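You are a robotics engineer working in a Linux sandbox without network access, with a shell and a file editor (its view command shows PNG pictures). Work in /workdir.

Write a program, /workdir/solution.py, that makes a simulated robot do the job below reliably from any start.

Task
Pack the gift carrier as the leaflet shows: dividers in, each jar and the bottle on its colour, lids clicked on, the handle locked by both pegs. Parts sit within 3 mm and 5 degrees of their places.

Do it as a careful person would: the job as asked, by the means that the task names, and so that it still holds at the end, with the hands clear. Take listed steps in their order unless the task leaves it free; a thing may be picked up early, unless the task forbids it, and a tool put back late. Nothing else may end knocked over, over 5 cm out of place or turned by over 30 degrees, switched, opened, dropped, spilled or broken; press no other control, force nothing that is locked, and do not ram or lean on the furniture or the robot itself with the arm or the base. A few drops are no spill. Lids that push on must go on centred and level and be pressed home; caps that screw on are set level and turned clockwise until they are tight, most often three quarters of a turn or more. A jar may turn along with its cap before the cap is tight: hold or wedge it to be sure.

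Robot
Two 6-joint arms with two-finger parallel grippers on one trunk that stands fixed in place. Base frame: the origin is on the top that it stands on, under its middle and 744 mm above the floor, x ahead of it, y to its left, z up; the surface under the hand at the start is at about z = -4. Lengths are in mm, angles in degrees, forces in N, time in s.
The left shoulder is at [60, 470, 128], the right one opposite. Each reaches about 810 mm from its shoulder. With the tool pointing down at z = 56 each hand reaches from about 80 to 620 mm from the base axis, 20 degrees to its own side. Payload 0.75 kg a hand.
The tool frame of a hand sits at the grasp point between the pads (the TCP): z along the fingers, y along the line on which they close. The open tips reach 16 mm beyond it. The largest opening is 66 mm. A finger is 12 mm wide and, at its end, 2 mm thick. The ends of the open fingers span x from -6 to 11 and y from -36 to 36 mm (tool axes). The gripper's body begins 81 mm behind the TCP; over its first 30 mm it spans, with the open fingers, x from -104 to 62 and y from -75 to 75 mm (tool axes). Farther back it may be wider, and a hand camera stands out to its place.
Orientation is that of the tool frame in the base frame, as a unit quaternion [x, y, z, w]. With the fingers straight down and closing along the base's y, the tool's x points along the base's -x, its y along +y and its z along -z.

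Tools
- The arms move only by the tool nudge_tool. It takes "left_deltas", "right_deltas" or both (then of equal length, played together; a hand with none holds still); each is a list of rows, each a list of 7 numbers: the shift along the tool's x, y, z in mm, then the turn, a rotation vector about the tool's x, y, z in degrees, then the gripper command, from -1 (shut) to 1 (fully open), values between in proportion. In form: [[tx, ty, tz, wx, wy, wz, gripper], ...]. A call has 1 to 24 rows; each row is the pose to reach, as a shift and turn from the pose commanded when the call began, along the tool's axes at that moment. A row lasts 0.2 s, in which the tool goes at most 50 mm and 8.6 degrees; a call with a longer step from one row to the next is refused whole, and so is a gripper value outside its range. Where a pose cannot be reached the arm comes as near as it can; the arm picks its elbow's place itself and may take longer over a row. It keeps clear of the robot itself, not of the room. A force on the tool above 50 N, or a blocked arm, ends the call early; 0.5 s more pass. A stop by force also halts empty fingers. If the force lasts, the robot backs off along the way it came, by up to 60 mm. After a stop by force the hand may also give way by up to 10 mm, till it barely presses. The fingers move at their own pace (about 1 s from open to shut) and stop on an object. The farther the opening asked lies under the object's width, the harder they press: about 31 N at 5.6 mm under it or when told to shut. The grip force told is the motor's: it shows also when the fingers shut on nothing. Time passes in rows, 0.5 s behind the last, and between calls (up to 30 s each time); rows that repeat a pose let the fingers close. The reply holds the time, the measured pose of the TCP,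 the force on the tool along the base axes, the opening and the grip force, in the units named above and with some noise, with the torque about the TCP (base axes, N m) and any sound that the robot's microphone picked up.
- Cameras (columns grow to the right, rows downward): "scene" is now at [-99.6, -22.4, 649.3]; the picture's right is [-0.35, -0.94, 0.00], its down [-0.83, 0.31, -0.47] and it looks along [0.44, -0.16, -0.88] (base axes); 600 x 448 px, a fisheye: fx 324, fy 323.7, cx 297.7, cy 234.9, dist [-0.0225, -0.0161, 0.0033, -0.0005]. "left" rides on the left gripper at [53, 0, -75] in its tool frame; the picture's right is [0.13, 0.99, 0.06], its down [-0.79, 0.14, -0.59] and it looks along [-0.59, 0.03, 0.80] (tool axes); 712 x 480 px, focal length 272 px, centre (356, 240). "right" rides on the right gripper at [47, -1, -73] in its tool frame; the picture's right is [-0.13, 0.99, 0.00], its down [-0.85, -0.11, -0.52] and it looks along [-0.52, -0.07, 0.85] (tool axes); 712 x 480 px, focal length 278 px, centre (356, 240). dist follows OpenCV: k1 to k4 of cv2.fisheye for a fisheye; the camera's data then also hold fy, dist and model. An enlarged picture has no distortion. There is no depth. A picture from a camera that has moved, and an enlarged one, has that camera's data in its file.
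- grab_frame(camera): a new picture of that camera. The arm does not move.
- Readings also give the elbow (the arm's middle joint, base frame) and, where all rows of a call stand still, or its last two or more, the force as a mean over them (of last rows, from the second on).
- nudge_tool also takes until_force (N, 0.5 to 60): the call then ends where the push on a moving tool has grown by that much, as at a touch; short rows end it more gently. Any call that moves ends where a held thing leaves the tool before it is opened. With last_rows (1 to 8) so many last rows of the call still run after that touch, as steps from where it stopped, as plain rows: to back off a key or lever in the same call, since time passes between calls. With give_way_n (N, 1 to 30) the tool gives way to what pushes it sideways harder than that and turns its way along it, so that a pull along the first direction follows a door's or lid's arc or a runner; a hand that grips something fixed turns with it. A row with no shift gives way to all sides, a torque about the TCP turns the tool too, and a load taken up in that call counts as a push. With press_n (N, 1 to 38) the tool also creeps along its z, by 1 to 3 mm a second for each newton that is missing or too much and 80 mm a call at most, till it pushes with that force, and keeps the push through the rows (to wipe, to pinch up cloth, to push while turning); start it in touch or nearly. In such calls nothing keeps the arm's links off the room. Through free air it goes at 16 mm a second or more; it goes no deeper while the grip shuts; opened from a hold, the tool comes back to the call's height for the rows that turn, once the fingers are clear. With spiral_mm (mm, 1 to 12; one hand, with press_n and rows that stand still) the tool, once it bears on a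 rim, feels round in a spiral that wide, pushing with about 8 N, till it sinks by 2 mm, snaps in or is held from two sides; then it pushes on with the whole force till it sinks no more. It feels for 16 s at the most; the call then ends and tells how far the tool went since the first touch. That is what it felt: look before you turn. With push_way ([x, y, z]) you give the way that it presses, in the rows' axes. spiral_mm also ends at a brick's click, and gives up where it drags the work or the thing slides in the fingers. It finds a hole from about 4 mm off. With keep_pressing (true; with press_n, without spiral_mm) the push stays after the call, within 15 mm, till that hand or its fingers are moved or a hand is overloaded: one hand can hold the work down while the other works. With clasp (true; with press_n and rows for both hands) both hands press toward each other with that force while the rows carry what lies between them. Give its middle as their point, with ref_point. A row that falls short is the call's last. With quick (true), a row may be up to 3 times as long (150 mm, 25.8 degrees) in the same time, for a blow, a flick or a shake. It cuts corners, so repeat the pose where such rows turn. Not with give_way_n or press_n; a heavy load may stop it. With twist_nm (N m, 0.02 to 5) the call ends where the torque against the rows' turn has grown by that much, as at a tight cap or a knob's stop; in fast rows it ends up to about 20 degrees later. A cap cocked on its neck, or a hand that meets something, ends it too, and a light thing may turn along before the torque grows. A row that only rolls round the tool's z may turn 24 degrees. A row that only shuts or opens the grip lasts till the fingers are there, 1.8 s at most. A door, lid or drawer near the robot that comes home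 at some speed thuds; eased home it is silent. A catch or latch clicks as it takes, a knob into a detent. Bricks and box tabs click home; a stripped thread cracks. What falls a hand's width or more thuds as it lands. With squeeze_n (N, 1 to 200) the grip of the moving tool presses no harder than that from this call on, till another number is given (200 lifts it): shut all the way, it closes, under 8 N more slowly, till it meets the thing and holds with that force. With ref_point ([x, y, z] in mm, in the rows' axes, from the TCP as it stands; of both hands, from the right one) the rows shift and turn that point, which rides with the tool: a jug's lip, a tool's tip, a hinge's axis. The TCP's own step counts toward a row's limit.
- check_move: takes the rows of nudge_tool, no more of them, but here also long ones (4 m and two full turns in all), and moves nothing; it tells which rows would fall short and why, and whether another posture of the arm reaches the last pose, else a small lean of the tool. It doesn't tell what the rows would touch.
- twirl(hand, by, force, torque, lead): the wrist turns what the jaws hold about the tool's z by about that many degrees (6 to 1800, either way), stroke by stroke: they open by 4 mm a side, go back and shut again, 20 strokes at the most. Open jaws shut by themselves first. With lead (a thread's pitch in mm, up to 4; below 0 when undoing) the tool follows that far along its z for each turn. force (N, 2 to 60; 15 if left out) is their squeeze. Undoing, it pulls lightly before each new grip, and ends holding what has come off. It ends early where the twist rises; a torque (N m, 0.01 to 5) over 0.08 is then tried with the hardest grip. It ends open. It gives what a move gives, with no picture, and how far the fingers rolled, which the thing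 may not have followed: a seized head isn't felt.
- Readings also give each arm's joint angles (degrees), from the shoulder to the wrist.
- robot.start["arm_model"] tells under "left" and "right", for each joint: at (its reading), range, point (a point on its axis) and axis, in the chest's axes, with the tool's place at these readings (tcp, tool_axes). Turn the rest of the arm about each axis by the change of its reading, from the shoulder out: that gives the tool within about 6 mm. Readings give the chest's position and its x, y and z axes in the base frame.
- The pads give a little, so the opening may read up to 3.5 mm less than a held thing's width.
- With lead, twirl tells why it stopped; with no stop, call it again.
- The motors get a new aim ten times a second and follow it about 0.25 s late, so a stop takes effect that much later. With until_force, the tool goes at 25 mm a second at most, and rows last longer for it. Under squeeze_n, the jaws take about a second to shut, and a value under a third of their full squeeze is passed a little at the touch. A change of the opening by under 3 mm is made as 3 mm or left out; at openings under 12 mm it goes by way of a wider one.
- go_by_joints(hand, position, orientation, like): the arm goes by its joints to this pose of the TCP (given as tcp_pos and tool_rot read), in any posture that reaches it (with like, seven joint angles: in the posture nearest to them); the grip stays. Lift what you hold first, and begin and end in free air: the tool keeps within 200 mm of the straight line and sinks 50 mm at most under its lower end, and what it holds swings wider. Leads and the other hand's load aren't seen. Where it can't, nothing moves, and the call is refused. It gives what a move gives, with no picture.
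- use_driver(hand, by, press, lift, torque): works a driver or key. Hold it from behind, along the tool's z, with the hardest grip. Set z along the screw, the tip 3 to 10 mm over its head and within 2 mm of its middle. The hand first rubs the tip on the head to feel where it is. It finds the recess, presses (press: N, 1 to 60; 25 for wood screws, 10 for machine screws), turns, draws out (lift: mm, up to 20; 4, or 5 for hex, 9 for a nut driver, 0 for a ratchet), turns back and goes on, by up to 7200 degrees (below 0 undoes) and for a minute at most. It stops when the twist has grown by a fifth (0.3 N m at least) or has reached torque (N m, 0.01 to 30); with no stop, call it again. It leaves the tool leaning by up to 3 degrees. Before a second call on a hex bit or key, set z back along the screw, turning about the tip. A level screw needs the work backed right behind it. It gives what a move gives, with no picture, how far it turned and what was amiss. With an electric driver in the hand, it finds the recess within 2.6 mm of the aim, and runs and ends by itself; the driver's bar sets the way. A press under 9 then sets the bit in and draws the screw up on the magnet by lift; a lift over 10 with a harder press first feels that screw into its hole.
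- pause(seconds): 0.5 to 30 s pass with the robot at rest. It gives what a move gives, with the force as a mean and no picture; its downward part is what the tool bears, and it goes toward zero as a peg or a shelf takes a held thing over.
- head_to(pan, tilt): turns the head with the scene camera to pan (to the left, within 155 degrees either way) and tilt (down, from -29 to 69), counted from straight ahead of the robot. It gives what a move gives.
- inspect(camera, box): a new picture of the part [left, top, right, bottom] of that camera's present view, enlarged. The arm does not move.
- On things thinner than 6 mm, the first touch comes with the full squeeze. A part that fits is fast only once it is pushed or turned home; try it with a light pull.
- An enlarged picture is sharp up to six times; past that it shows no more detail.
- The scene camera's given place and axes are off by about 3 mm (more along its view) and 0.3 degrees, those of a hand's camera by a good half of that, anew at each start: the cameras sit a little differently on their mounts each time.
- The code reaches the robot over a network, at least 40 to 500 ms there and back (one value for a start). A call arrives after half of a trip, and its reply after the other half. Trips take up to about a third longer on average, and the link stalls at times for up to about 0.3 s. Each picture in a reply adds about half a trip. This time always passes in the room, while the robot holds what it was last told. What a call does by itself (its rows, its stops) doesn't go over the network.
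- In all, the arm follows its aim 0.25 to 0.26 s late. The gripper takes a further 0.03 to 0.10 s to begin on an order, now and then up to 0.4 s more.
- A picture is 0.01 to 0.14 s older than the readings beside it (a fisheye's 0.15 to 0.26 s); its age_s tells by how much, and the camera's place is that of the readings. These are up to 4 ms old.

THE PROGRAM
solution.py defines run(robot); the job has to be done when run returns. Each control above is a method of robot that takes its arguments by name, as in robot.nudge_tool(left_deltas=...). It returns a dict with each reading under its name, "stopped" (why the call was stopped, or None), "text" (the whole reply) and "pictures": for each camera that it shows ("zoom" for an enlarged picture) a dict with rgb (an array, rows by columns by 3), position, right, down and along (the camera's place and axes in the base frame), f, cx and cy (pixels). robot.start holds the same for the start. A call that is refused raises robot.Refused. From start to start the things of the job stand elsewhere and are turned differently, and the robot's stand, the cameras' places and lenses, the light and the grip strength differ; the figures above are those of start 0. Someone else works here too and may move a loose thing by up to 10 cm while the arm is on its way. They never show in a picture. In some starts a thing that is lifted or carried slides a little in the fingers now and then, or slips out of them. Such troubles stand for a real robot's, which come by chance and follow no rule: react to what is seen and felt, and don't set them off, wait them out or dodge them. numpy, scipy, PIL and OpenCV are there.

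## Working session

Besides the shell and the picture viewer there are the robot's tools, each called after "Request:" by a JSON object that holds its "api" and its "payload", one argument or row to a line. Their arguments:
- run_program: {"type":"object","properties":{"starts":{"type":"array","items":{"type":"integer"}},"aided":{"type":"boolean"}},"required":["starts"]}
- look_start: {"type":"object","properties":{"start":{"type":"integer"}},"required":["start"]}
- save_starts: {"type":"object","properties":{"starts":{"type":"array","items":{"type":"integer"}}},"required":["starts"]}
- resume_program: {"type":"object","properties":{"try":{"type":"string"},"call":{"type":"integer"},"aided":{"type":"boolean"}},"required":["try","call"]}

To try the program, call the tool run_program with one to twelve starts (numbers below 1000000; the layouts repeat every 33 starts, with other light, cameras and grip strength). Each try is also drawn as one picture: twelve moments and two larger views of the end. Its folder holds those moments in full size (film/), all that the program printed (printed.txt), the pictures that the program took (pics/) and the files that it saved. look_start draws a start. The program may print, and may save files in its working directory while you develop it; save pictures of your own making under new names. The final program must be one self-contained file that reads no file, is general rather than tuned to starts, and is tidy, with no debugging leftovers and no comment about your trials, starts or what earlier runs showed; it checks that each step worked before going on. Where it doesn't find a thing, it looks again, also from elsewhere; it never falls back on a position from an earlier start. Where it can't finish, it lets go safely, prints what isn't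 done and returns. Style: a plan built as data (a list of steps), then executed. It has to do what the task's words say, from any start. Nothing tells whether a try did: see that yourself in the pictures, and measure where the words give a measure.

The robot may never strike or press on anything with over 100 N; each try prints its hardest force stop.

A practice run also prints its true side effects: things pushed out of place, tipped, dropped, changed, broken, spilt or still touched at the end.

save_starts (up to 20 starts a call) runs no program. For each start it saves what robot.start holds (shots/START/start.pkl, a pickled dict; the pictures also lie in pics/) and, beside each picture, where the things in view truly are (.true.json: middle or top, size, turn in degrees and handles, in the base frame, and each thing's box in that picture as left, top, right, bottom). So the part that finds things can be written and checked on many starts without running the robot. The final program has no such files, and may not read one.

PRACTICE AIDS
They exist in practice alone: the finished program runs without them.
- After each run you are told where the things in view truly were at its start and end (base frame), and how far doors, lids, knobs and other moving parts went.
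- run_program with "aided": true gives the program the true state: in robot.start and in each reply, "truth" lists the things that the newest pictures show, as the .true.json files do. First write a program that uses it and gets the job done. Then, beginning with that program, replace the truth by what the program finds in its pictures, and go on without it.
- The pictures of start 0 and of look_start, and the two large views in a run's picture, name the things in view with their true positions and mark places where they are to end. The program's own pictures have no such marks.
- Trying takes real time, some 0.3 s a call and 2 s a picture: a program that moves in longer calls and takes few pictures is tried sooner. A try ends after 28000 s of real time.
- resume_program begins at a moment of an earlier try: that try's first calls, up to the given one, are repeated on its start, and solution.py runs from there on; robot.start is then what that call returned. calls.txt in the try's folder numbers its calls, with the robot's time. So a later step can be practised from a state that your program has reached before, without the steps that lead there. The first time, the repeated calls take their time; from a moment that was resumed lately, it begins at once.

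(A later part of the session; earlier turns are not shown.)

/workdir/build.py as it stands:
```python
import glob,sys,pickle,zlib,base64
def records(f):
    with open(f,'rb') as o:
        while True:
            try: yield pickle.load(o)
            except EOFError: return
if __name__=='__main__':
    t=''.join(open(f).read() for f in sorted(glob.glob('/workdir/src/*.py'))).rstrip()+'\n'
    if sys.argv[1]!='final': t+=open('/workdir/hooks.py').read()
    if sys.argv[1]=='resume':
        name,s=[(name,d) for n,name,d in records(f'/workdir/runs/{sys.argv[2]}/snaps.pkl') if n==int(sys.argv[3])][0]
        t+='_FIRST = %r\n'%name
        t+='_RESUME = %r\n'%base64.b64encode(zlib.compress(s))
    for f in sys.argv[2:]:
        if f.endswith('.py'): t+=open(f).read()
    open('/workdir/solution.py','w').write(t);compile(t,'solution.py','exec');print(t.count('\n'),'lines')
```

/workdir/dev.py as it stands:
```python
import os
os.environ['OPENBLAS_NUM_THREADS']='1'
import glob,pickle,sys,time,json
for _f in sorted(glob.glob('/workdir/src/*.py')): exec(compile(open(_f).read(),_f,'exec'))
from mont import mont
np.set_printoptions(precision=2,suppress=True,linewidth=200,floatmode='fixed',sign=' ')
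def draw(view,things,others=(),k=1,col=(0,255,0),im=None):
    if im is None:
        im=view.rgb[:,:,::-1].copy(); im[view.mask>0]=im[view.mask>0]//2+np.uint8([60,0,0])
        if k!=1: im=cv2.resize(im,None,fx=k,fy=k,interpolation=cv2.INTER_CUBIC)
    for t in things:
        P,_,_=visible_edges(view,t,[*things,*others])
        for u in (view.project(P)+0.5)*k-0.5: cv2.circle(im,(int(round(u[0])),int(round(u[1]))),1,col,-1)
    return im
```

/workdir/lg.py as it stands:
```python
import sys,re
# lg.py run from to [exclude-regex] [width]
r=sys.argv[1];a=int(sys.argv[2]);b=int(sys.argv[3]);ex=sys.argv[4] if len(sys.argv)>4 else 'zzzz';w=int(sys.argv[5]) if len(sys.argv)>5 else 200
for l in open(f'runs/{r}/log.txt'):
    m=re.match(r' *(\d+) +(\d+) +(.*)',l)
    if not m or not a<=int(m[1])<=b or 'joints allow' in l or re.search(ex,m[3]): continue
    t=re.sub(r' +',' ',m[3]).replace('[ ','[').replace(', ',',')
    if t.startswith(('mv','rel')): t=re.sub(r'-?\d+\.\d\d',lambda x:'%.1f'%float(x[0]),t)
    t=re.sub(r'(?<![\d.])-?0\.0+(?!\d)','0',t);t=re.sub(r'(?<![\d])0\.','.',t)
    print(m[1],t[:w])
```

```bash
cd /workdir && cat src/h_hands.py
```

```text
# ---------------------------------------------------------------- taking, carrying and seating

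TOOL_DOUBT = spread(0.7, 0.7, 0.5, 0.15, 0.15, 0.2)
PEG_HOME, WELL_PLACED, MISS_ALLOWED, TURN_ALLOWED, TURN_DOUBT = 1.25, 2.3, 3.0, 5.0, 5.0


class Unseen(Setback):
    """The fingers hold a thing, but the cameras do not tell how."""


def travel(scene, arm, T):
    """Take a hand to a pose, with the other one out of the way unless it holds a thing out."""
    if not scene.other(arm).held:
        park(scene, scene.other(arm))
    arm.drop_fix()
    arm.move(route(scene, arm, T))


def park(scene, arm):
    arm.drop_fix()
    if not arm.parked():
        arm.move(route(scene, arm, arm.home))


def study_arms(scene, views):
    """Look at the carrier from many postures, and so learn where the hands truly are."""
    shots = []
    for arm in scene.arms:
        for T in viewpoints(scene, arm, 7):
            travel(scene, arm, T)
            shots.append((arm, arm.view(), arm.q))
    for arm in scene.arms:
        park(scene, arm)
    for priors in ([spread(9, 9, 9, 3, 3, 3), spread(3, 3, 3, 1, 1, 1)], [spread(3, 3, 3, 1, 1, 1)]):
        looks = []
        for arm, view, q in shots:
            view.frame = camera = Frame(arm.footing @ forward(arm.side, q + arm.offsets) @ arm.camera.T)
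            for prior in priors:
                covariances, shares = fit([view], [scene.carrier], {camera: prior}, scene.things)
            if shares[scene.carrier][0] > SURE:
                looks.append((arm, q, inv(scene.carrier.W) @ camera.W, covariances[camera]))
        scene.calibrate(looks, views)
    if min(sum(look[0] is arm for look in looks) for arm in scene.arms) < 3:
        raise Setback("the hands' cameras do not show the carrier well enough")


def clear_of(scene, thing, T, gap=32):
    """The pose to which the tool retreats from T to be that far beyond a thing."""
    up = retreat(T)
    top = max((apply(part.W, part.shape.corners()) @ up).max() for part in scene.group(thing))
    return shift(*up * (top + gap - T[:3, 3] @ up)) @ T


def empty_hand(arm):
    arm.held, arm.pads.T = None, shift(*PAD)


def check_hold(scene, arm):
    """Raise a setback if the fingers have shut on nothing."""
    thing = arm.held
    if thing and arm.gap < max(0.8 * arm.hold.width - 4, 2):
        thing.fallen = scene.shaken = True
        scene.forget(thing)
        empty_hand(arm)
        raise Setback(f"the {thing.kind} has left the fingers")


def locate(scene, arm, thing):
    """Find, with the hand's camera, just where the hand is against a thing that rests. Gives the view."""
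    views, before = [arm.view()], thing.T
    if thing.fallen:
        views.append(scene.zoom_on([thing], 30))
    for coarse, reach in ((True, 4.0), (False, 1.5)):
        priors = {thing: scene.resting(thing, reach, 1.0), arm.tool: spread(0.3, 0.3, 1.0, 0.3, 0.3, 0.1)}
        share, count = fit(views, scene.group(thing), priors, scene.solids(), coarse)[1][thing]
    if share < SURE or count < 20:
        thing.T, thing.doubts = before, thing.doubts + 1
        thing.fallen |= thing.doubts > 1
        arm.drop_fix()
        raise Setback(f"the {thing.kind} is not where it was seen")
    if thing.fallen:
        scene.raise_to_table(thing)
    arm.keep_fix()
    return views[0]


def check_neighbours(scene, view, thing):
    """Raise a setback, once for each, if things that might now be in the hand's way have left their places."""
    near = [other for other in scene.loose() if other is not thing and not other.doubts
            and other.shape.distance(apply(inv(other.W), [thing.W[:3, 3]]))[0] < 150]
    gone = near and scene.gone([view, scene.zoom_on(near)], near, 0.45)
    if gone:
        for other in gone:
            other.doubts += 1
        raise Setback(f"a {gone[0].kind} nearby is not where it was seen")


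def way_out(scene, arm):
    """The direction in which the held part comes free: upward, unless it is a peg in its hole."""
    thing = arm.held
    pinned = thing.kind == "peg" and scene.carrier.shape.distance(
        apply(inv(scene.carrier.W) @ thing.W, thing.shape.points)).min() < -1.5
    return thing.W[:3, :3] @ PARTS["peg"].out if pinned else upward(arm.tool.T)


def take(scene, carry):
    """Grip a thing, and lift it or have the other hand leave it."""
    arm, giver, thing, hold = carry.arm, scene.other(carry.arm), carry.thing, carry.hold
    arm.tried.append(thing.W @ carry.taken)
    arm.opening = opening_at(scene, hold, thing.W)
    if arm.opening < arm.gap - 3:
        arm.fingers(arm.opening)
    travel(scene, arm, clear_of(scene, thing, thing.W @ carry.taken, 42 if thing.fallen else 32))
    check_neighbours(scene, locate(scene, arm, thing), thing)
    if scene.clearance([thing.W @ carry.taken], arm.points(), [thing], table=False)[0] < -1:
        raise Setback(f"the {thing.kind} needs another hold")
    arm.settle(clear_of(scene, thing, thing.W @ carry.taken, 22), hold.room / 8)
    arm.settle(thing.W @ carry.taken, 0.8)
    arm.fingers(0)
    if not hold.width - 4.5 < arm.gap < hold.width + 2.5:
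        raise Setback(f"the fingers did not shut on the {thing.kind}")
    thing.attach(arm.pads)
    thing.T = thing.T @ carry.taken @ inv(carry.left)
    squared = inv(arm.pads.T) @ inv(carry.left)
    thing.T = pose(squared[:3, :3], (thing.T[0, 3], squared[1, 3], thing.T[2, 3]))
    arm.held, arm.hold, thing.fallen = thing, hold, False
    if giver.held:
        empty_hand(giver)
        giver.fingers(giver.hold.width + giver.hold.room)
        giver.glide(giver.tool.T @ shift(z=-60), free=False)
    else:
        arm.glide(shift(*30 * way_out(scene, arm)) @ arm.tool.T, free=False)
    check_hold(scene, arm)


def look_at_carrier(scene, also=()):
    """A view from the scene camera, with the carrier fitted to it, and one from each hand.
    Those of parked hands are enlarged, and fitted to the carrier."""
    carrier, before = scene.carrier, scene.carrier.T
    things = [*scene.group(carrier), *also]
    views = [scene.zoom_on(things)]
    share, count = fit(views, [carrier], {carrier: scene.resting(carrier, 3.5, 0.05)}, scene.things)[1][carrier]
    if share < SURE or count < 30:
        carrier.T = before
        if count >= 30:
            raise Setback("the carrier is not where it was seen")
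    for arm in scene.arms:
        if not arm.parked():
            views.append(arm.view())
            continue
        view = scene.zoom_on(things, arm=arm)
        share, count = fit([view], [carrier], {view.frame: PARKED_DOUBT}, scene.things)[1][carrier]
        if share > SURE and count > 60:
            views.append(view)
    return views


def between_pads(arm):
    """Whether the held thing, as it is thought to lie, is between the pads and no wider there than they are apart."""
    pads = [PAD + (0, y * arm.gap, 0) for y in (0, -0.5, 0.5)]
    middle, *sides = arm.held.shape.distance(apply(inv(arm.held.W) @ arm.tool.T, pads))
    return middle < 3 and sum(sides) > -6.5


def watch(scene, arm, seat, reach=1.0):
    """Find just how the held thing lies in the fingers and against its seat.
    The farther it seems to have slid, the clearer the pictures have to show it."""
    thing, carrier = arm.held, scene.carrier
    check_hold(scene, arm)
    views = look_at_carrier(scene, [thing]) if seat.parent else [arm.view(), scene.zoom_on([thing])]
    load, before, fits = scene.group(thing), arm.pads.T, {}
    for stage, (wider, sunk) in enumerate(((reach, 0), (reach, 0), (2, 0), (2, 16), (4, 0))):
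        if stage < 2 or max(fits) < 0.6:
            arm.pads.T = shift(*-sunk * arm.tool.T[2, :3]) @ before
            priors = {arm.pads: spread(3 * wider, 0.7 * reach, 3 * wider, 1.5 * reach, 5 * wider, reach)}
            shares = fit(views, load, priors, scene.things, coarse=stage > 0)[1]
            fits[between_pads(arm) * max(shares.values())[0] - 0.025 * min(stage, 3)] = arm.pads.T
    if max(fits) < 0.45:
        arm.pads.T = before
        raise Unseen(f"the {thing.kind} is not to be seen in the fingers")
    arm.pads.T = fits[max(fits)]
    if seat.parent:
        priors.update({carrier: scene.resting(carrier, 1.0, 0.05), arm.tool: TOOL_DOUBT})
        if seat.parent is not carrier:
            priors[seat.parent] = scene.resting(seat.parent, 1.0, 0.1)
    fit(views, [*load, *seat.chain()[1:]], priors, scene.things, coarse=False)
    arm.keep_fix()


def open_hand(arm, parent):
    """Let go of the held thing, which from now on rides on parent."""
    arm.held.attach(parent)
    empty_hand(arm)
    arm.fingers(arm.hold.width + min(arm.hold.room, ROOM_TO_LEAVE))


def rise_over(scene, arm, thing):
    arm.glide(clear_of(scene, thing, arm.tool.T), free=False)


def let_go(scene, arm, parent=None):
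    thing = arm.held
    open_hand(arm, parent)
    if not arm.hold.seats:
        arm.glide(arm.tool.T @ shift(z=-35), free=False)
    rise_over(scene, arm, thing)


def set_down(scene, arm, place):
    """Put the held thing on the table."""
    thing = arm.held

    def tool_at(height):
        return shift(z=height) @ place @ inv(thing.W) @ arm.tool.T

    travel(scene, arm, tool_at(15))
    leeway = np.inf
    with contextlib.suppress(Unseen):
        watch(scene, arm, Frame(place), 0.25)
        leeway = 12
    goal = tool_at(-1.5)
    arm.lower(goal)
    if arm.tool.T[2, 3] > goal[2, 3] + leeway:
        arm.tried.append(goal)
        raise Setback(f"something holds the {arm.side} hand up")
    let_go(scene, arm)
    thing.T = pose(place[:3, :3], (*thing.T[:2, 3], thing.shape.laid(place[:3, :3], scene.level)[2, 3]))
    thing.fallen = lean(place) > 30
    locate(scene, arm, thing)


def hold_out(scene, arm, place):
    """Hold the thing in the air, for the other hand to take."""
    travel(scene, arm, place @ inv(arm.held.W) @ arm.tool.T)
    with contextlib.suppress(Unseen):
        watch(scene, arm, Frame(place))
    arm.held.fallen = True


def tool_for(arm, seat, height, aside=(0, 0, 0)):
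    """The pose of the tool that has the held part so far out of its seat."""
    return seat.W @ shift(*PARTS[arm.held.kind].out * height + aside) @ inv(arm.held.W) @ arm.tool.T


def way_left(thing, seat):
    corners = thing.shape.corners()
    return ((apply(inv(seat.W) @ thing.W, corners) - corners) @ PARTS[thing.kind].out).max()


def check_drag(scene, before):
    if norm(between(before, scene.carrier.T) * (1, 1, 1, 2, 2, 2)) > 4:
        raise Setback("the carrier is being pushed along")


def pass_mouth(scene, arm, seat, mouth):
    """Try lightly, again and again, till the held part gets past a height at which it may catch."""
    thing, before = arm.held, scene.carrier.T
    part, rng = PARTS[thing.kind], np.random.default_rng(len(arm.tried))
    for attempt in range(12):
        aside = np.cross(part.out, rng.normal(size=3)) * min(0.1 * attempt, 0.7)
        arm.settle(tool_for(arm, seat, mouth + 3, aside), part.play, 3)
        arm.glide(tool_for(arm, seat, mouth - 6, aside), 2, free=False)
        watch(scene, arm, seat, 0.5)
        if way_left(thing, seat) < mouth - 2:
            return
        check_drag(scene, before)
        arm.glide(tool_for(arm, seat, mouth + 9), 4, free=False)
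        if norm(rotvec(arm.pads.T)) > 25:
            break
    scene.shaken = True
    raise Setback(f"the {thing.kind} does not go in")


def enter(scene, arm, seat):
    """Bring the held part to its seat and lead it in."""
    mouths = np.multiply(PARTS[arm.held.kind].mouths, scene.scale)
    travel(scene, arm, tool_for(arm, seat, mouths[0] + 12))
    watch(scene, arm, seat)
    way = [tool_for(arm, seat, height) for height in (mouths[0], 5)]
    if scene.clearance(way, hand_points(arm.gap), [arm.tool]).min() < (0 if arm.held.kind == "peg" else -2.5):
        raise Setback(f"the {arm.held.kind} has shifted too far in the fingers")
    for mouth in mouths:
        pass_mouth(scene, arm, seat, mouth)


def slide(scene, arm, seat, height, leeway, push=0):
    """Slide the held part on, in short strokes, down to some height over its seat, easing it where it binds."""
    thing, before = arm.held, scene.carrier.T
    out, rng = PARTS[thing.kind].out, np.random.default_rng(0)
    for attempt in range(6):
        aside = np.cross(out, rng.normal(size=3)) * min(0.5 * attempt, 1.5)
        way = way_left(thing, seat) - height
        for goal in np.linspace(height + way, height, int(abs(way) / 12) + 2)[1:]:
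            arm.glide(tool_for(arm, seat, goal, aside), 3, free=False)
            if way_left(thing, seat) > goal + 6:
                break
        else:
            if push:
                arm.move([tool_for(arm, seat, height - 1, aside)] * 2, -push * seat.W[:3, :3] @ out, free=False)
            if way_left(thing, seat) < height + leeway:
                return
        arm.glide(tool_for(arm, seat, way_left(thing, seat) + 4), 3, free=False)
        watch(scene, arm, seat, 0.6)
        check_drag(scene, before)
    raise Setback(f"the {thing.kind} does not go home")


def centre(arm, seat):
    """Lift the held jar or bottle a little and stand it down again, till it is in the middle of its cell."""
    aside, floor = np.zeros(3), np.clip(between(seat.W, arm.held.W)[2] - 1, -0.5, 1.5)
    for attempt in range(8):
        miss = between(seat.W, arm.held.W)[:3] * (1, 1, 0)
        if norm(miss) < 0.7 + 0.07 * attempt:
            break
        if attempt:
            aside -= 0.5 * miss
        arm.glide(tool_for(arm, seat, floor + 5, aside), 3)
        arm.glide(tool_for(arm, seat, floor, aside), 2, free=False)


def slot_in(scene, arm, seat):
    """Seat a divider or the handle."""
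    enter(scene, arm, seat)
    slide(scene, arm, seat, 0, 3, push=4)
    arm.relax()
    let_go(scene, arm, scene.carrier)


def stand_in(scene, arm, seat):
    """Stand a jar or the bottle in its cell."""
    enter(scene, arm, seat)
    slide(scene, arm, seat, -0.5, 5)
    centre(arm, seat)
    let_go(scene, arm, scene.carrier)


def poking(hold, point, direction):
    """A pose of the tool on a part, shifted so that shut fingers would touch it at a point."""
    tips = apply(hold, [TIP - 5.5 * EX, TIP + 5.5 * EX])
    weights = np.exp(2 * (tips - tips.mean(0)) @ direction)
    return shift(*point - weights @ tips / weights.sum()) @ hold


def click_on(scene, arm, seat):
    """Set a lid on its jar, and press on its middle with the shut fingers, harder and harder, till it clicks."""
    lid = arm.held
    arm.sounds = ""
    enter(scene, arm, seat)
    jar = seat.parent
    arm.settle(tool_for(arm, seat, 3.5, between(jar.W, jar.seat.W)[:3] * (1, 1, 0)), 0.8, 2)
    touching = seat.W @ poking(inv(lid.W) @ arm.tool.T, lid.shape.bounds()[1] * EZ, -EZ)
    open_hand(arm, jar)
    lid.T = seat.T
    arm.glide(shift(z=9) @ touching, free=False)
    arm.fingers(0)
    arm.settle(shift(z=5) @ touching, 1.5)
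    for force in (5, 12, 19, 26, 32, 37, 42):
        if not clicked(arm):
            arm.move([touching] * 3, -force * EZ, free=False)
    arm.relax()
    rise_over(scene, arm, lid)
    arm.fingers(40)
    if not clicked(arm):
        lid.attach(None)
        lid.fallen = True
        raise Setback("the lid does not click")


def clicked(arm):
    return "snap" in arm.sounds or "click" in arm.sounds


def nudging(scene, arm, seat):
    """The pose of the tool on the held peg in which shut fingers would touch the middle of its head.
    Where there is room, they lean back more than they taper, so that their tips come first."""
    (back, _, low), (_, _, high) = arm.held.shape.bounds()
    hold = inv(arm.held.W) @ arm.tool.T
    for turn in np.linspace(min(np.arcsin(hold[0, 2]) / RAD - 21, 0), 0, 5):
        T = poking(pose(ry(turn)) @ hold, np.array([back, 0, (low + high) / 2]), EX)
        start = seat.W @ shift(-13) @ T
        if np.isfinite(arm.strain(start)) and scene.clearance([start], hand_points(40), [arm.tool])[0] > 4:
            break
    return T


def pin_in(scene, arm, seat):
    """Put a peg most of the way in, let go, and nudge it home with the shut fingers.
    They slant upward, and to either side in turn, since a peg that droops or lies askew binds in its hole."""
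    peg = arm.held
    enter(scene, arm, seat)
    slide(scene, arm, seat, 4.5, 3)
    arm.relax()
    look_at_carrier(scene)
    if way_left(peg, seat) > 7:
        slide(scene, arm, seat, 4.5, 3)
        arm.relax()
    touching = nudging(scene, arm, seat)
    open_hand(arm, scene.carrier)
    for beyond, aside in ((2, 0), (3, 0.25), (3, -0.25), (5, 0)):
        way = np.array([1, aside, 0.25])
        arm.settle(seat.W @ shift(*-13 * way) @ touching, 1.2)
        arm.fingers(0)
        arm.glide(seat.W @ shift(*beyond * way) @ touching, 2, free=False)
        arm.glide(seat.W @ shift(-10) @ touching, free=False)
        arm.fingers(40)
        peg.T = seat.T @ shift(-1.5)
        if measure(scene, look_at_carrier(scene), peg, arm)[0] < PEG_HOME:
            break
    rise_over(scene, arm, peg)


def nearest_like(thing, seat):
    """Of the poses in which a part would look as in a seat, the one nearest to its own."""
    period = KINDS[thing.kind].period
    turn = heading(inv(seat.W) @ thing.W)
    return seat.T @ pose(rz(turn if period < 180 else turn - wrap(turn, period)))


def measure(scene, views, thing, arm=None):
    """How far, in mm and in degrees, a part that was let go is from its seat, which it cannot lie below."""
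    carrier, seat = scene.carrier, nearest_like(thing, thing.seat)
    priors = {thing: spread(1.5, 0.7, 1.5, 2, 2, 1), carrier: scene.resting(carrier, 0.5, 0.05)}
    if thing.kind in GLASSES:
        thing.T = pose(seat[:3, :3], (*thing.T[:2, 3], seat[2, 3]))
        priors[thing] = scene.resting(thing, 2.5 if scene.shaken else 1.5, 0.2)
    elif "divider" in thing.kind:
        thing.T = seat @ twist(between(seat, thing.T) * (0, 0, 1, 0, 1, 0))
        priors[thing] = spread(0.3, 0.5, 0.8, 1, 1, 0.4)
    fit(views, scene.group(thing), {thing: priors[thing]}, scene.things)
    if arm:
        priors[arm.tool] = TOOL_DOUBT
    shares = fit(views, [*scene.group(thing), carrier], priors, scene.things, coarse=False)[1]
    if any(share < 0.4 and count > 15 for share, count in shares.values()):
        return np.inf, np.inf
    middle = shift(*thing.shape.bounds().mean(0))
    miss = between(seat @ middle, thing.T @ middle)
    miss[2] = max(miss[2], 0)
    return norm(miss[:3]), norm(miss[3:])
```

```bash
cd /workdir && python3 build.py dev && cat hooks.py | head -150; cat rp.py
```

```text
2590 lines


# ================= DEV HOOKS (not part of the final program)
import pickle as _pk, io as _io, time as _tm, traceback as _tb, os as _os, base64 as _b64, zlib as _zl
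np.set_printoptions(precision=2, suppress=True, linewidth=250, floatmode='fixed', sign=' ')
class _S: n = 0; t = 0.0; depth = 0; replies = []; scene = None; out = 'log.txt'; fits = 0; save = True; state = None; heard = ''
def _log(*a):
    with open(_S.out, 'a') as f: print('%4d %5.0f' % (_S.n, _S.t), ' ' * _S.depth, *a, file=f)
class _Rob:
    def __init__(s, r): s._r = r; s.start = r.start; s.Refused = r.Refused
    def __getattr__(s, name):
        def call(**k):
            r = getattr(s._r, name)(**k); _S.n += 1; _S.t = r.get('t', _S.t)
            slim = {a: b for a, b in r.items() if a != 'pictures'}
            slim['pictures'] = {c: {a: b for a, b in p.items() if a != 'rgb'} for c, p in r.get('pictures', {}).items()}
            for p in r.get('pictures', {}).values(): p['n'] = _S.n
            if _S.save:
                with open('replies.pkl', 'ab') as f: _pk.dump((_S.n, name, k, slim), f)
            if 'head pan, tilt' in r['text']:
                extra = [l for l in r['text'].split('\n') if l.strip() and not l.startswith(('t:', 'left_', 'right_', 'chest', 'head pan')) and 'joints allow' not in l]
                if extra: _log('TEXT', ' | '.join(extra)[:300])
            return r
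        return call
def _dump(obj):
    class P(_pk.Pickler):
        def persistent_id(s, o):
            if isinstance(o, type) and globals().get(o.__name__) is o: return ('cls', o.__name__)
            if isinstance(o, _Rob): return ('robot',)
            if type(o) is type(_dump):
                for k, v in globals().items():
                    if v is o: return ('cls', k)
            if isinstance(o, np.ndarray) and o.dtype == np.uint8: return ('zeros', o.shape)
            if isinstance(o, Shape):
                for k, b in SHAPES.items():
                    if b.tangents is o.tangents: return ('shape', k, float(o.bounds()[1, 2] / b.bounds()[1, 2]))
    f = _io.BytesIO(); P(f, 4).dump(obj); return f.getvalue()
def _load(data, robot):
    class U(_pk.Unpickler):
        def persistent_load(s, p):
            return {'cls': lambda: globals()[p[1]], 'robot': lambda: robot, 'zeros': lambda: np.zeros(p[1], np.uint8), 'shape': lambda: SHAPES[p[1]].scaled(p[2])}[p[0]]()
    return U(_io.BytesIO(data)).load()
def _brief(x):
    if isinstance(x, Thing): return '%s@%s' % (x.kind, x.W[:3, 3].round().astype(int).tolist())
    if isinstance(x, Arm): return x.side
    if isinstance(x, Step): return x.name
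    if isinstance(x, Carry): return '%s %s cost %.1f tilt %.0f %s q%s' % (x.arm.side, _brief(x.thing), x.cost, 180 - lean(x.taken), 'seat' if x.place is None else x.place[:2, 3].round().tolist(), x.arm.joints(x.thing.W @ x.taken).round().astype(int).tolist())
    return ''
def _wrap(name, after=None):
    if name not in globals(): return
    f = globals()[name]
    def g(*a, **k):
        _log('>' + name, *[b for b in map(_brief, a) if b])
        if _S.save and not any(isinstance(x, list) and x and isinstance(x[0], View) for x in a):
            with open('snaps.pkl', 'ab') as o: _pk.dump((_S.n, name, _dump((a, k, _S.state))), o)
        _S.depth += 1
        try: r = f(*a, **k)
        except Setback as e:
            if not hasattr(e, 'told'): _log('SETBACK', e); e.told = 1
            raise
        finally: _S.depth -= 1
        if after: after(r, *a)
        return r
    globals()[name] = g
def _frame_name(fr):
    if isinstance(fr, Thing): return fr.kind
    for a in _S.scene.arms:
        for n in ('tool', 'pads', 'camera'):
            if getattr(a, n) is fr: return n
    return 'head' if fr is _S.scene.head else 'frame'
_fit = fit
def fit(views, things, priors, others=(), coarse=True):
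    before = {f: f.T.copy() for f in priors}
    r = _fit(views, things, priors, others, coarse)
    if not _S.fits:
        _log('fit', [v.n for v in views], ' '.join('%s %.2f/%d' % (t.kind, *s) for t, s in r[1].items()), '|', ' '.join('%s%s' % (_frame_name(f), between(T, f.T).round(1).tolist()) for f, T in before.items()).replace(', ', ' '))
    return r
def _patch(cls, name, before=None, after=None):
    f = getattr(cls, name)
    def g(*a, **k):
        if before: before(*a, **k)
        try: return f(*a, **k)
        finally:
            if after: after(*a, **k)
    setattr(cls, name, g)
_patch(View, '__init__', lambda s, p, fr: setattr(s, 'n', p.get('n', 0)))
_patch(Scene, '__init__', lambda s, *a: setattr(_S, 'scene', s))
def _quiet(d): return lambda *a, **k: setattr(_S, 'fits', _S.fits + d)
for _n in ('update', 'add_best'): _patch(Scene, _n, _quiet(1), _quiet(-1))
_patch(Scene, 'update', None, lambda s, *a, **k: _log('scene', ' '.join(_brief(t).replace(' ', '') + ('h%.0f' % t.hue if t.kind == 'jar' else '') + ('L%.0f' % lean(t.W) if lean(t.W) > 8 else '') for t in s.things[1:] if t.parent is None)))
_patch(Scene, 'calibrate', None, lambda s, looks, v: _log('calib', len(looks), 'k %.4f' % s.scale, s.carrier.T[:3, 3], *[(a.offsets, between(a.told_mount, a.camera.T), a.footing[:3, 3]) for a in s.arms],
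    'res', np.std([between(s.carrier.T @ c, a.footing @ forward(a.side, q + a.offsets) @ a.camera.T) for a, q, c, _ in looks], axis=0)))
_patch(Arm, 'move', None, lambda s, poses, push=(0, 0, 0), free=True: _log('mv', len(poses), poses[-1][:3, 3].round(1), 'miss', s.tool.T[:3, 3] - poses[-1][:3, 3], rotvec(s.tool.T @ inv(poses[-1])), 'gap', s.gap, *(['push', np.array(push)] if norm(push) else [])))
_patch(Arm, 'fingers', None, lambda s, o: _log('fingers %.1f' % o, s.gap))
def _rel(r, scene, arm, seat, *a): _log('  rel', between(seat.W, arm.held.W), 'pads', between(shift(*PAD), arm.pads.T), 'fix', between(arm.model(arm.q), arm.tool.T))
_wrap('watch', _rel)
def _meas(r, scene, views, thing, *a):
    m = shift(*thing.shape.bounds().mean(0)); S_ = nearest_like(thing, thing.seat)
    _log('  MEASURED', thing.kind, '%.1f %.1f' % r, (thing.T @ m)[:3, 3] - (S_ @ m)[:3, 3], between(S_, thing.T)[3:], 'seat', thing.seat.T[:2, 3].round().astype(int).tolist())
_wrap('measure', _meas)
_wrap('make_plan', lambda r, *a: _log('hues', [round(s.hue) for s in r if s.hue is not None]))
for _n in ('perform', 'take', 'locate', 'slot_in', 'stand_in', 'click_on', 'pin_in', 'set_down', 'let_go', 'recover', 'search_table', 'review', 'put_aside', 'hold_out'): _wrap(_n)
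Scene.shaken = False; Thing.sought = 0; Scene.lost = {}; Scene.rng = np.random.default_rng(0); Arm.tried = []; Thing.fallen = False; Thing.doubts = 0; Arm.hold = Hold(0, np.eye(4), 44, 12)
def _snap_fallen(s, thing):
    _log('>find_fallen', _brief(thing)); s.lost = s.lost
    if _S.save:
        with open('snaps.pkl', 'ab') as o: _pk.dump((_S.n, 'find_fallen', _dump(((s, thing), {}, _S.state))), o)
_patch(Scene, 'find_fallen', _snap_fallen, lambda s, t: _log('  FOUND' if t not in s.lost else '  NOT FOUND', t.kind, apply(t.W, t.shape.bounds().mean(0)).round(), 'lean %.0f' % lean(t.W)))
_execute = execute
def execute(*a):
    _S.state = a; _S.scene = a[0]
    return _execute(*a)
_run = run
def run(robot):
    robot = _Rob(robot); t0 = _tm.process_time()
    with open('replies.pkl', 'ab') as f: _pk.dump((0, 'start', {}, dict(robot.start, pictures={c: {a: b for a, b in p.items() if a != 'rgb'} for c, p in robot.start.get('pictures', {}).items()})), f)
    try:
        if _RESUME:
            st = _S.state = _load(_zl.decompress(_b64.b64decode(_RESUME)), robot)[2]; _S.scene = st[0]
            for a in st[0].arms: a.hand = Thing('hand', hand_shape(), np.eye(4), a.tool)
            if _FIRST in ('recover', 'find_fallen'):
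                try: recover(st[0])
                except Setback as e: print(e)
            execute(*st)
        else: _run(robot)
    except Exception:
        _log(_tb.format_exc()); print(_tb.format_exc()[-400:])
    print('calls', _S.n, 'cpu %.0f' % (_tm.process_time() - t0))
_RESUME = None
from dev import *
from build import records
exec(compile(open('/workdir/hooks.py').read(),'hooks.py','exec'),sys.modules['dev'].__dict__)
from dev import *
import dev
S=dev._S;S.save=False;S.out='/dev/null'
class Diverged(Exception): pass
class Replay:
    Refused=RuntimeError
    def __init__(s,run):
        s.run=run;s.R={n:(name,k,r) for n,name,k,r in records(f'runs/{run}/replies.pkl')}
        f=f"shots/{run.split('start')[1]}/start.pkl"
        s.start=s.R[0][2] if 0 in s.R else pickle.load(open(f,'rb')) if os.path.exists(f) else None
        s.snaps=list(records(f'runs/{run}/snaps.pkl')) if os.path.exists(f'runs/{run}/snaps.pkl') else []
        ns=[n for n in s.R if n and s.R[n][2]['pictures']];fs=sorted((f for f in glob.glob(f'runs/{run}/pics/*.png') if '/000_' not in f),key=lambda f:int(f.split('/')[-1].split('_')[0]))
        if len(ns)!=len(fs): print('pics',len(ns),len(fs))
        s.files=dict(zip(ns[::-1],fs[::-1]))
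        s.rob=dev._Rob(s)
    def reply(s,n):
        name,k,r=s.R[n];r=dict(r);r['pictures']={c:dict(p,n=n,rgb=cv2.imread(s.files[n])[:,:,::-1].copy()) for c,p in r['pictures'].items()};return r
    def pic(s,n): return list(s.reply(n)['pictures'].values())[0]
    def __getattr__(s,name):
        def call(**k):
            if S.n+1 not in s.R or s.R[S.n+1][0]!=name: raise Diverged(name)
            return s.reply(S.n+1)
        return call
    def state(s,n,name):
        d=[d for m,x,d in s.snaps if m==n and x==name][0];a,k,st=dev._load(d,s.rob);S.n=n;S.scene=a[0];S.state=st;return a
    def each(s,name):
        for m,x,d in s.snaps:
            if x==name: yield m,s.state(m,name)
VIEWS=[]
dev._patch(View,'__init__',None,lambda s,*a:(VIEWS.append(s),VIEWS.__delitem__(slice(0,-12))))
def crop(view,things,k=2,pad=25,others=None,gamma=.7):
    im=draw(view,things,S.scene.things if others is None else others,k)
    uv=view.project(apply(things[0].W,things[0].shape.points));a=np.clip(uv.min(0)-pad,0,view.size-40)*k;b=np.clip(uv.max(0)+pad,40,view.size)*k
    im=im[int(a[1]):int(b[1]),int(a[0]):int(b[0])];return np.ascontiguousarray((255*(im/255)**gamma).astype(np.uint8))
def fitw(im,w=460,h=400):
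    k=min(w/im.shape[1],h/im.shape[0]);return cv2.resize(im,None,fx=k,fy=k,interpolation=cv2.INTER_AREA if k<1 else cv2.INTER_CUBIC)
```

Request:
{"api": "run_program", "payload": {
  "starts": [319],
  "aided": true
}}

```text
start 319: the program ran to its end; ended at 838 s after 690 calls; force stops 0; side effects: none; picture: runs/065_start319/film.png
truly, at the start (base frame, mm): gift carrier middle [290.0, 36.0, 19.0], turned -97.0 degrees; long divider middle [275.0, 307.0, 18.0], turned 83.0 degrees; short divider middle [234.0, 311.0, 18.0], turned 83.0 degrees; short divider middle [193.0, 316.0, 18.0], turned 83.0 degrees; star anise jar middle [440.0, -126.0, 28.0], turned -113.0 degrees; cinnamon jar middle [293.0, -193.0, 28.0], turned 108.0 degrees; cardamom jar middle [351.0, -125.0, 28.0], turned 167.0 degrees; clove jar middle [378.0, -238.0, 28.0], turned -65.0 degrees; coriander jar middle [345.0, -355.0, 28.0], turned -38.0 degrees; fish sauce bottle middle [406.0, -336.0, 45.0], turned -94.0 degrees; carrying handle middle [435.0, 236.0, 61.0], turned -81.0 degrees; locking peg middle [257.0, -365.0, 4.0], turned 171.0 degrees; locking peg middle [389.0, 458.0, 4.0], turned 139.0 degrees; jar lid middle [105.0, -11.0, 4.0], turned -72.0 degrees; jar lid middle [125.0, -178.0, 4.0], turned 155.0 degrees; jar lid middle [316.0, 441.0, 4.0], turned 120.0 degrees
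truly, at the end (base frame, mm): gift carrier middle [290.0, 35.0, 19.0], turned -97.0 degrees; long divider middle [290.0, 35.0, 24.0], turned 83.0 degrees; short divider middle [286.0, 4.0, 24.0], turned -7.0 degrees; short divider middle [295.0, 65.0, 24.0], turned 173.0 degrees; star anise jar middle [269.0, 101.0, 38.0], turned -90.0 degrees; cinnamon jar middle [259.0, 39.0, 38.0], turned 87.0 degrees; cardamom jar middle [252.0, -21.0, 38.0], turned 145.0 degrees; clove jar middle [329.0, 93.0, 38.0], turned -19.0 degrees; coriander jar middle [313.0, -30.0, 38.0], turned -30.0 degrees; fish sauce bottle middle [321.0, 31.0, 55.0], turned -86.0 degrees; carrying handle middle [291.0, 35.0, 69.0], turned -97.0 degrees; locking peg middle [275.0, -86.0, 24.0], turned -97.0 degrees; locking peg middle [306.0, 157.0, 24.0], turned 83.0 degrees; jar lid middle [269.0, 101.0, 67.0], turned -35.0 degrees; jar lid middle [252.0, -21.0, 67.0], turned 126.0 degrees; jar lid middle [259.0, 39.0, 67.0], turned 69.0 degrees
The carrier is packed and its handle is locked.
calls 690 cpu 79
```

```bash
cd /workdir && ls runs/064_start319/pics | head -80 | tr '\n' ' '; echo; grep -n inspect runs/064_start319/calls.txt | head -40 | tr '\n' ';'; echo; grep -n inspect runs/065_start319/calls.txt | head -40 | tr '\n' ';'; python3 lg.py 065_start319 0 60 ' mv ' 200 | grep -v "fit \[.*frame" | tail -120
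```

```text
000_left.json 000_left.png 000_right.json 000_right.png 000_scene.json 000_scene.png 005_scene.json 005_scene.png 006_zoom.json 006_zoom.png 007_zoom.json 007_zoom.png 008_zoom.json 008_zoom.png 009_zoom.json 009_zoom.png 010_zoom.json 010_zoom.png 011_zoom.json 011_zoom.png 015_left.json 015_left.png 018_left.json 018_left.png 020_left.json 020_left.png 023_left.json 023_left.png 025_left.json 025_left.png 028_left.json 028_left.png 030_left.json 030_left.png 036_right.json 036_right.png 039_right.json 039_right.png 041_right.json 041_right.png 044_right.json 044_right.png 046_right.json 046_right.png 049_right.json 049_right.png 051_right.json 051_right.png 056_zoom.json 056_zoom.png 058_zoom.json 058_zoom.png 059_zoom.json 059_zoom.png 060_zoom.json 060_zoom.png 061_zoom.json 061_zoom.png 062_zoom.json 062_zoom.png 066_left.json 066_left.png 067_zoom.json 067_zoom.png 075_zoom.json 075_zoom.png 076_left.json 076_left.png 077_zoom.json 077_zoom.png 083_zoom.json 083_zoom.png 084_left.json 084_left.png 085_zoom.json 085_zoom.png 095_zoom.json 095_zoom.png 096_left.json 096_left.png 
5:5 6.7 s inspect;6:6 6.9 s inspect;7:7 7.0 s inspect;8:8 7.2 s inspect;9:9 7.3 s inspect;10:10 7.5 s inspect;44:44 104.2 s inspect;45:45 104.3 s inspect;46:46 104.5 s inspect;47:47 104.6 s inspect;48:48 104.8 s inspect;49:49 104.9 s inspect;53:53 118.2 s inspect;59:59 127.6 s inspect;61:61 127.9 s inspect;67:67 133.3 s inspect;69:69 133.7 s inspect;77:77 142.8 s inspect;79:79 143.1 s inspect;89:89 166.0 s inspect;90:90 166.1 s inspect;91:91 166.2 s inspect;92:92 166.4 s inspect;93:93 166.5 s inspect;94:94 166.7 s inspect;102:102 183.6 s inspect;103:103 183.7 s inspect;104:104 183.9 s inspect;105:105 184.0 s inspect;106:106 184.2 s inspect;107:107 184.3 s inspect;108:108 184.8 s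 inspect;111:111 185.3 s inspect;112:112 185.4 s inspect;116:116 198.7 s inspect;127:127 215.1 s inspect;128:128 215.2 s inspect;129:129 215.4 s inspect;130:130 215.5 s inspect;131:131 215.7 s inspect;
5:5 6.7 s inspect;6:6 6.9 s inspect;7:7 7.0 s inspect;8:8 7.2 s inspect;9:9 7.3 s inspect;10:10 7.4 s inspect;44:44 97.1 s inspect;45:45 97.2 s inspect;46:46 97.4 s inspect;47:47 97.5 s inspect;48:48 97.7 s inspect;49:49 97.8 s inspect;53:53 110.4 s inspect;59:59 120.3 s inspect;61:61 120.6 s inspect;67:67 126.2 s inspect;69:69 126.5 s inspect;77:77 135.7 s inspect;79:79 136.0 s inspect;82:82 142.3 s inspect;89:89 153.3 s inspect;91:91 153.6 s inspect;97:97 159.4 s inspect;99:99 159.7 s inspect;103:103 163.9 s inspect;105:105 164.2 s inspect;109:109 168.2 s inspect;111:111 168.5 s inspect;115:115 172.5 s inspect;117:117 172.8 s inspect;122:122 177.6 s inspect;124:124 177.8 s inspect;131:131 184.4 s inspect;133:133 184.7 s inspect;138:138 189.5 s inspect;140:140 189.8 s inspect;144:144 193.8 s inspect;146:146 194.1 s inspect;153:153 200.6 s inspect;155:155 200.9 s inspect;36 mv 8 [74.2 -118.9 215.0] miss [1.8 -2.0 .7] [0 -.3 .2] gap 66.0
38 mv 18 [147.5 45.5 165.0] miss [.2 -1.7 5.1] [.4 -.3 0] gap 66.0
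40 mv 14 [405.3 -14.7 215.0] miss [1.0 -.2 -1.1] [.1 -.1 .1] gap 66.0
43 mv 31 [310.0 -370.0 320.0] miss [-2.4 .2 -.9] [-.2 .2 -.1] gap 66.0
43 fit [5,6,7,8,9,10] carrier .85/713 | head[3.0 1.4 7.3 -.3 0 .6]
43 fit [8,9,10] leaflet .86/113 | leaflet[13.6 3.1 -.1 0 0 .9]
43 calib 14 k 1.0295 [295.32 41.65 -3.86] (array([-.54,.06,-.10,3.57,-.20,-1.92]),array([.95,.07,4.01,-.09,-.01,-.04]),array([.06,.65,-4.01])) (array([.17,-.11,.02,2.27,-3.36,-2.75]),array([-.19,.88,-.47
43 fit [5,6,7,8,9,10] carrier .86/713 | head[.8 .2 .5 0 0 0]
43 fit [8,9,10] leaflet .86/113 | leaflet[.5 .2 -.1 0 0 .1]
43 calib 14 k 1.0298 [295.82 41.80 -3.84] (array([-.50,.07,-.11,3.57,-.20,-1.91]),array([.96,.08,3.93,-.09,-.01,-.04]),array([.22,.65,-3.94])) (array([.15,-.09,0,2.27,-3.34,-2.79]),array([-.20,.99,-.65,-
49 fit [45,48,49] carrier .86/713 | carrier[0 0 0 0 0 0]
49 fit [48,49] handle .82/334 | handle[-.2 .6 -.5 0 0 -.4]
49 fit [44,45] handle .66/142 | handle[0 2.5 0 0 0 -1.4]
49 fit [45,46] handle .61/145 | handle[-1.7 -3.2 -.1 0 0 2.8]
49 fit [48,49] handle .59/328 | handle[.8 -2.3 .4 0 -.1 1.9]
49 fit [48,49] handle .53/329 | handle[.7 .5 -.8 0 0 -1.1]
49 fit [45,46] handle .50/139 | handle[-.3 -.2 0 0 0 .3]
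49 fit [44,45] handle .54/131 | handle[-2.5 3.0 .1 0 0 -1.2]
49 fit [45,46] handle .54/126 | handle[-.2 3.2 0 0 0 0]
49 fit [44,45] handle .54/117 | handle[2.5 3.5 -.1 0 0 -.9]
49 fit [45,46] handle .50/136 | handle[2.9 2.6 .1 0 0 -2.1]
49 fit [44,45] handle .54/115 | handle[-.2 -1.9 0 0 0 -3.2]
49 fit [45,46] handle .48/117 | handle[0 2.4 0 0 0 .5]
49 fit [44,45] handle .51/126 | handle[-3.5 4.1 .1 0 0 2.4]
49 fit [45,48,49] long divider .81/187 | long divider[.6 -.4 -2.1 0 0 -.2]
49 fit [44,45] long divider .64/184 | long divider[.8 -.9 -.4 0 0 .2]
49 fit [44,45] long divider .67/197 | long divider[-1.9 -.7 1.7 0 0 .2]
49 fit [45,46] long divider .64/197 | long divider[.9 -1.8 1.3 0 0 .6]
49 fit [45,46] long divider .56/178 | long divider[1.6 1.7 .8 0 0 3.3]
49 fit [44,45] long divider .63/180 | long divider[1.3 -.8 .2 0 0 -2.8]
49 fit [44,45] long divider .62/162 | long divider[-2.5 -.5 1.5 0 0 -2.8]
49 fit [44,45] long divider .65/142 | long divider[1.1 -.4 .6 0 0 .3]
49 fit [45,46] long divider .60/170 | long divider[-1.9 .9 -.2 0 0 3.6]
49 fit [45,46] long divider .56/197 | long divider[-1.2 -1.5 1.7 0 0 .4]
49 fit [44] long divider .53/161 | long divider[-1.9 -1.1 1.2 0 0 .1]
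49 fit [49] long divider .46/158 | long divider[-1.2 -.7 -1.0 0 0 -.2]
49 fit [45,46] long divider .58/205 | long divider[-.5 1.3 .6 0 0 3.5]
49 fit [44,45] short divider .77/142 | short divider[0 -.6 .9 0 0 -1.8]
49 fit [44,45] short divider .69/149 | short divider[3.4 -1.0 .1 0 0 -1.9]
49 fit [45,46] short divider .66/148 | short divider[-2.2 1.5 -.1 0 0 -1.2]
49 fit [46,49] short divider .77/230 | short divider[.2 .9 -1.9 0 0 -.3]
49 fit [44] short divider .76/112 | short divider[.7 -1.1 .2 0 0 -1.9]
49 fit [45,46] short divider .59/136 | short divider[-2.5 1.4 0 0 0 2.6]
49 fit [45,46,49] short divider .77/229 | short divider[1.8 -1.0 -1.7 0 0 -.4]
49 fit [44,45] short divider .68/154 | short divider[2.2 -.9 .3 0 0 -1.9]
49 fit [45,46] short divider .78/130 | short divider[-.1 .9 .2 0 0 -1.2]
49 fit [46] short divider .60/112 | short divider[-.2 1.7 .3 0 0 2.3]
49 fit [45,46] short divider .67/140 | short divider[-.8 1.3 .6 0 0 2.6]
49 fit [45,46] short divider .67/133 | short divider[.7 1.4 .7 0 0 -1.5]
49 fit [45,46] short divider .59/139 | short divider[2.0 1.7 1.0 0 0 6.5]
49 fit [44,45] short divider .79/136 | short divider[0 5.4 .6 0 0 6.2]
49 fit [45,46] short divider .68/147 | short divider[-.9 4.3 0 0 0 -5.3]
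49 fit [45,46] short divider .66/147 | short divider[1.1 4.4 .1 0 0 6.8]
49 fit [44] short divider .57/112 | short divider[-1.5 2.0 .5 0 0 -5.9]
49 fit [44,45] short divider .75/91 | short divider[-1.0 -3.2 1.0 0 0 -5.7]
49 fit [47] bottle .83/143 | bottle[-.7 -1.1 0 0 0 0]
49 fit [47,48] bottle .60/200 | bottle[-.4 -1.9 0 0 0 0]
49 fit [47,48] bottle .64/288 | bottle[-.5 2.0 -.2 0 0 0]
49 fit [47,48] bottle .39/205 | bottle[1.6 -.1 .1 0 0 0]
49 fit [47,48] bottle .63/192 | bottle[0 -.8 -.1 0 0 0]
49 fit [47] bottle .57/146 | bottle[1.3 -.5 0 0 0 0]
49 fit [47,48] bottle .60/213 | bottle[-1.0 1.4 -.1 0 0 0]
49 fit [45,48] bottle .26/160 | bottle[3.2 1.0 0 0 0 0]
49 fit [47,48] bottle .55/196 | bottle[3.3 -2.0 0 0 0 0]
49 fit [47,48] bottle .51/207 | bottle[-.9 .7 -.2 0 0 0]
49 fit [47] bottle .47/143 | bottle[-.9 -1.4 -.2 0 0 0]
49 fit [47,48] bottle .50/195 | bottle[.8 -2.3 .1 0 0 0]
49 fit [44,45,47,48] bottle .27/413 | bottle[-4.3 -.4 -.1 0 0 0]
49 fit [47,48] jar .79/238 | jar[1.7 -.9 -.1 0 0 0]
49 fit [47] jar .80/118 | jar[.9 -.2 0 0 0 0]
49 fit [47,48] jar .82/163 | jar[-.6 1.1 .1 0 0 0]
49 fit [47,48] jar .79/177 | jar[-.3 -.5 0 0 0 0]
49 fit [47,48] jar .79/173 | jar[1.3 1.4 -.1 0 0 0]
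49 fit [45,48] jar .38/135 | jar[-4.1 .8 -.2 0 0 0]
49 fit [44,45,47,48] jar .43/344 | jar[-1.0 .2 -.2 0 0 0]
49 fit [47,48] jar .56/163 | jar[-1.1 2.0 -.2 0 0 0]
49 fit [48] jar .36/116 | jar[.7 -.7 0 0 0 0]
49 fit [48] jar .36/119 | jar[-.2 2.6 -.1 0 0 0]
49 fit [49] jar .37/108 | jar[-.9 1.3 0 0 0 0]
49 fit [47] jar .43/117 | jar[-.8 -1.0 -.1 0 0 0]
49 fit [47,48] jar .49/159 | jar[5.0 .1 .3 0 0 0]
49 fit [47,48] jar .44/167 | jar[2.8 .5 0 0 0 0]
49 fit [47,48] jar .32/171 | jar[.7 2.0 0 0 0 0]
49 fit [45] lid .77/96 | lid[-1.2 .4 -.2 0 0 0]
49 fit [44,45,47,48] lid .76/267 | lid[-.3 -.1 -.2 0 0 0]
49 fit [48] lid .78/92 | lid[.8 1.3 -.1 0 0 0]
49 fit [48] lid .75/91 | lid[1.2 .1 0 0 0 0]
49 fit [49] lid .77/88 | lid[1.5 .2 0 0 0 0]
49 fit [49] peg .86/98 | peg[1.8 .6 0 0 0 4.6]
49 fit [44,47] peg .79/151 | peg[1.8 -1.7 .1 0 0 6.9]
49 fit [49] peg .55/88 | peg[.3 0 0 0 0 5.6]
49 fit [44,47] peg .56/185 | peg[-.4 .3 0 0 0 4.9]
49 fit [49] peg .60/94 | peg[-1.1 1.2 -.1 0 0 4.9]
49 fit [49] peg .57/94 | peg[2.3 -.8 0 0 0 3.5]
49 fit [44,47] peg .57/178 | peg[-.6 -.3 0 0 0 -4.4]
49 fit [46,49] peg .63/174 | peg[-1.1 -.1 0 0 0 -7.4]
49 fit [44] peg .47/109 | peg[-1.7 1.6 .1 0 0 3.6]
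49 fit [44,47] peg .57/186 | peg[-2.5 2.4 0 0 0 10.8]
49 fit [44,45] peg .55/91 | peg[-.7 0 0 0 0 -5.4]
49 >make_plan
49 hues [122,38,5,55,-89]
49 >perform long divider
49 >take left long divider@[279,313,-3] cost 7.2 tilt 0 seat q[-35,-3,134,-4,49,63]
50 fingers 20.2 20.4
51 mv 15 [279.2 309.5 64.0] miss [0 -.8 -.1] [0 .3 -.5] gap 20.4
51 >locate left long divider@[279,313,-3]
52 fit [52] long divider .86/78 | long divider[-1.4 1.3 1.4 0 0 .1] tool[0 0 1.4 0 0 0]
52 fit [52] long divider .86/77 | long divider[0 0 .1 0 0 0] tool[0 0 .1 0 -.1 0]
53 fit [53] handle .80/179 | handle[.1 .4 -.1 0 0 0]
53 fit [52,53] short divider .83/120 | short divider[-.5 .7 1.4 0 0 .1]
53 fit [52,53] short divider .86/119 | short divider[-.5 .8 1.2 0 0 .2]
53 fit [53] lid .81/22 | lid[.2 -.2 0 0 0 0]
54 mv 2 [277.7 308.3 55.6] miss [.1 .6 -.1] [-.1 -.1 .5] gap 20.4
55 mv 4 [277.7 308.3 33.2] miss [-.1 .4 .3] [0 -.1 .3] gap 20.4
56 fingers 0 7.0
57 mv 6 [277.3 308.3 63.1] miss [.1 .9 -1.3] [.1 -.1 .5] gap 7.0
57 >slot_in left
58 mv 17 [295.5 38.8 87.9] miss [-1.0 .3 -.2] [-.1 -.1 -.2] gap 7.0
58 >watch left
59 fit [59] carrier .86/364 | carrier[0 -.1 0 0 0 0]
```

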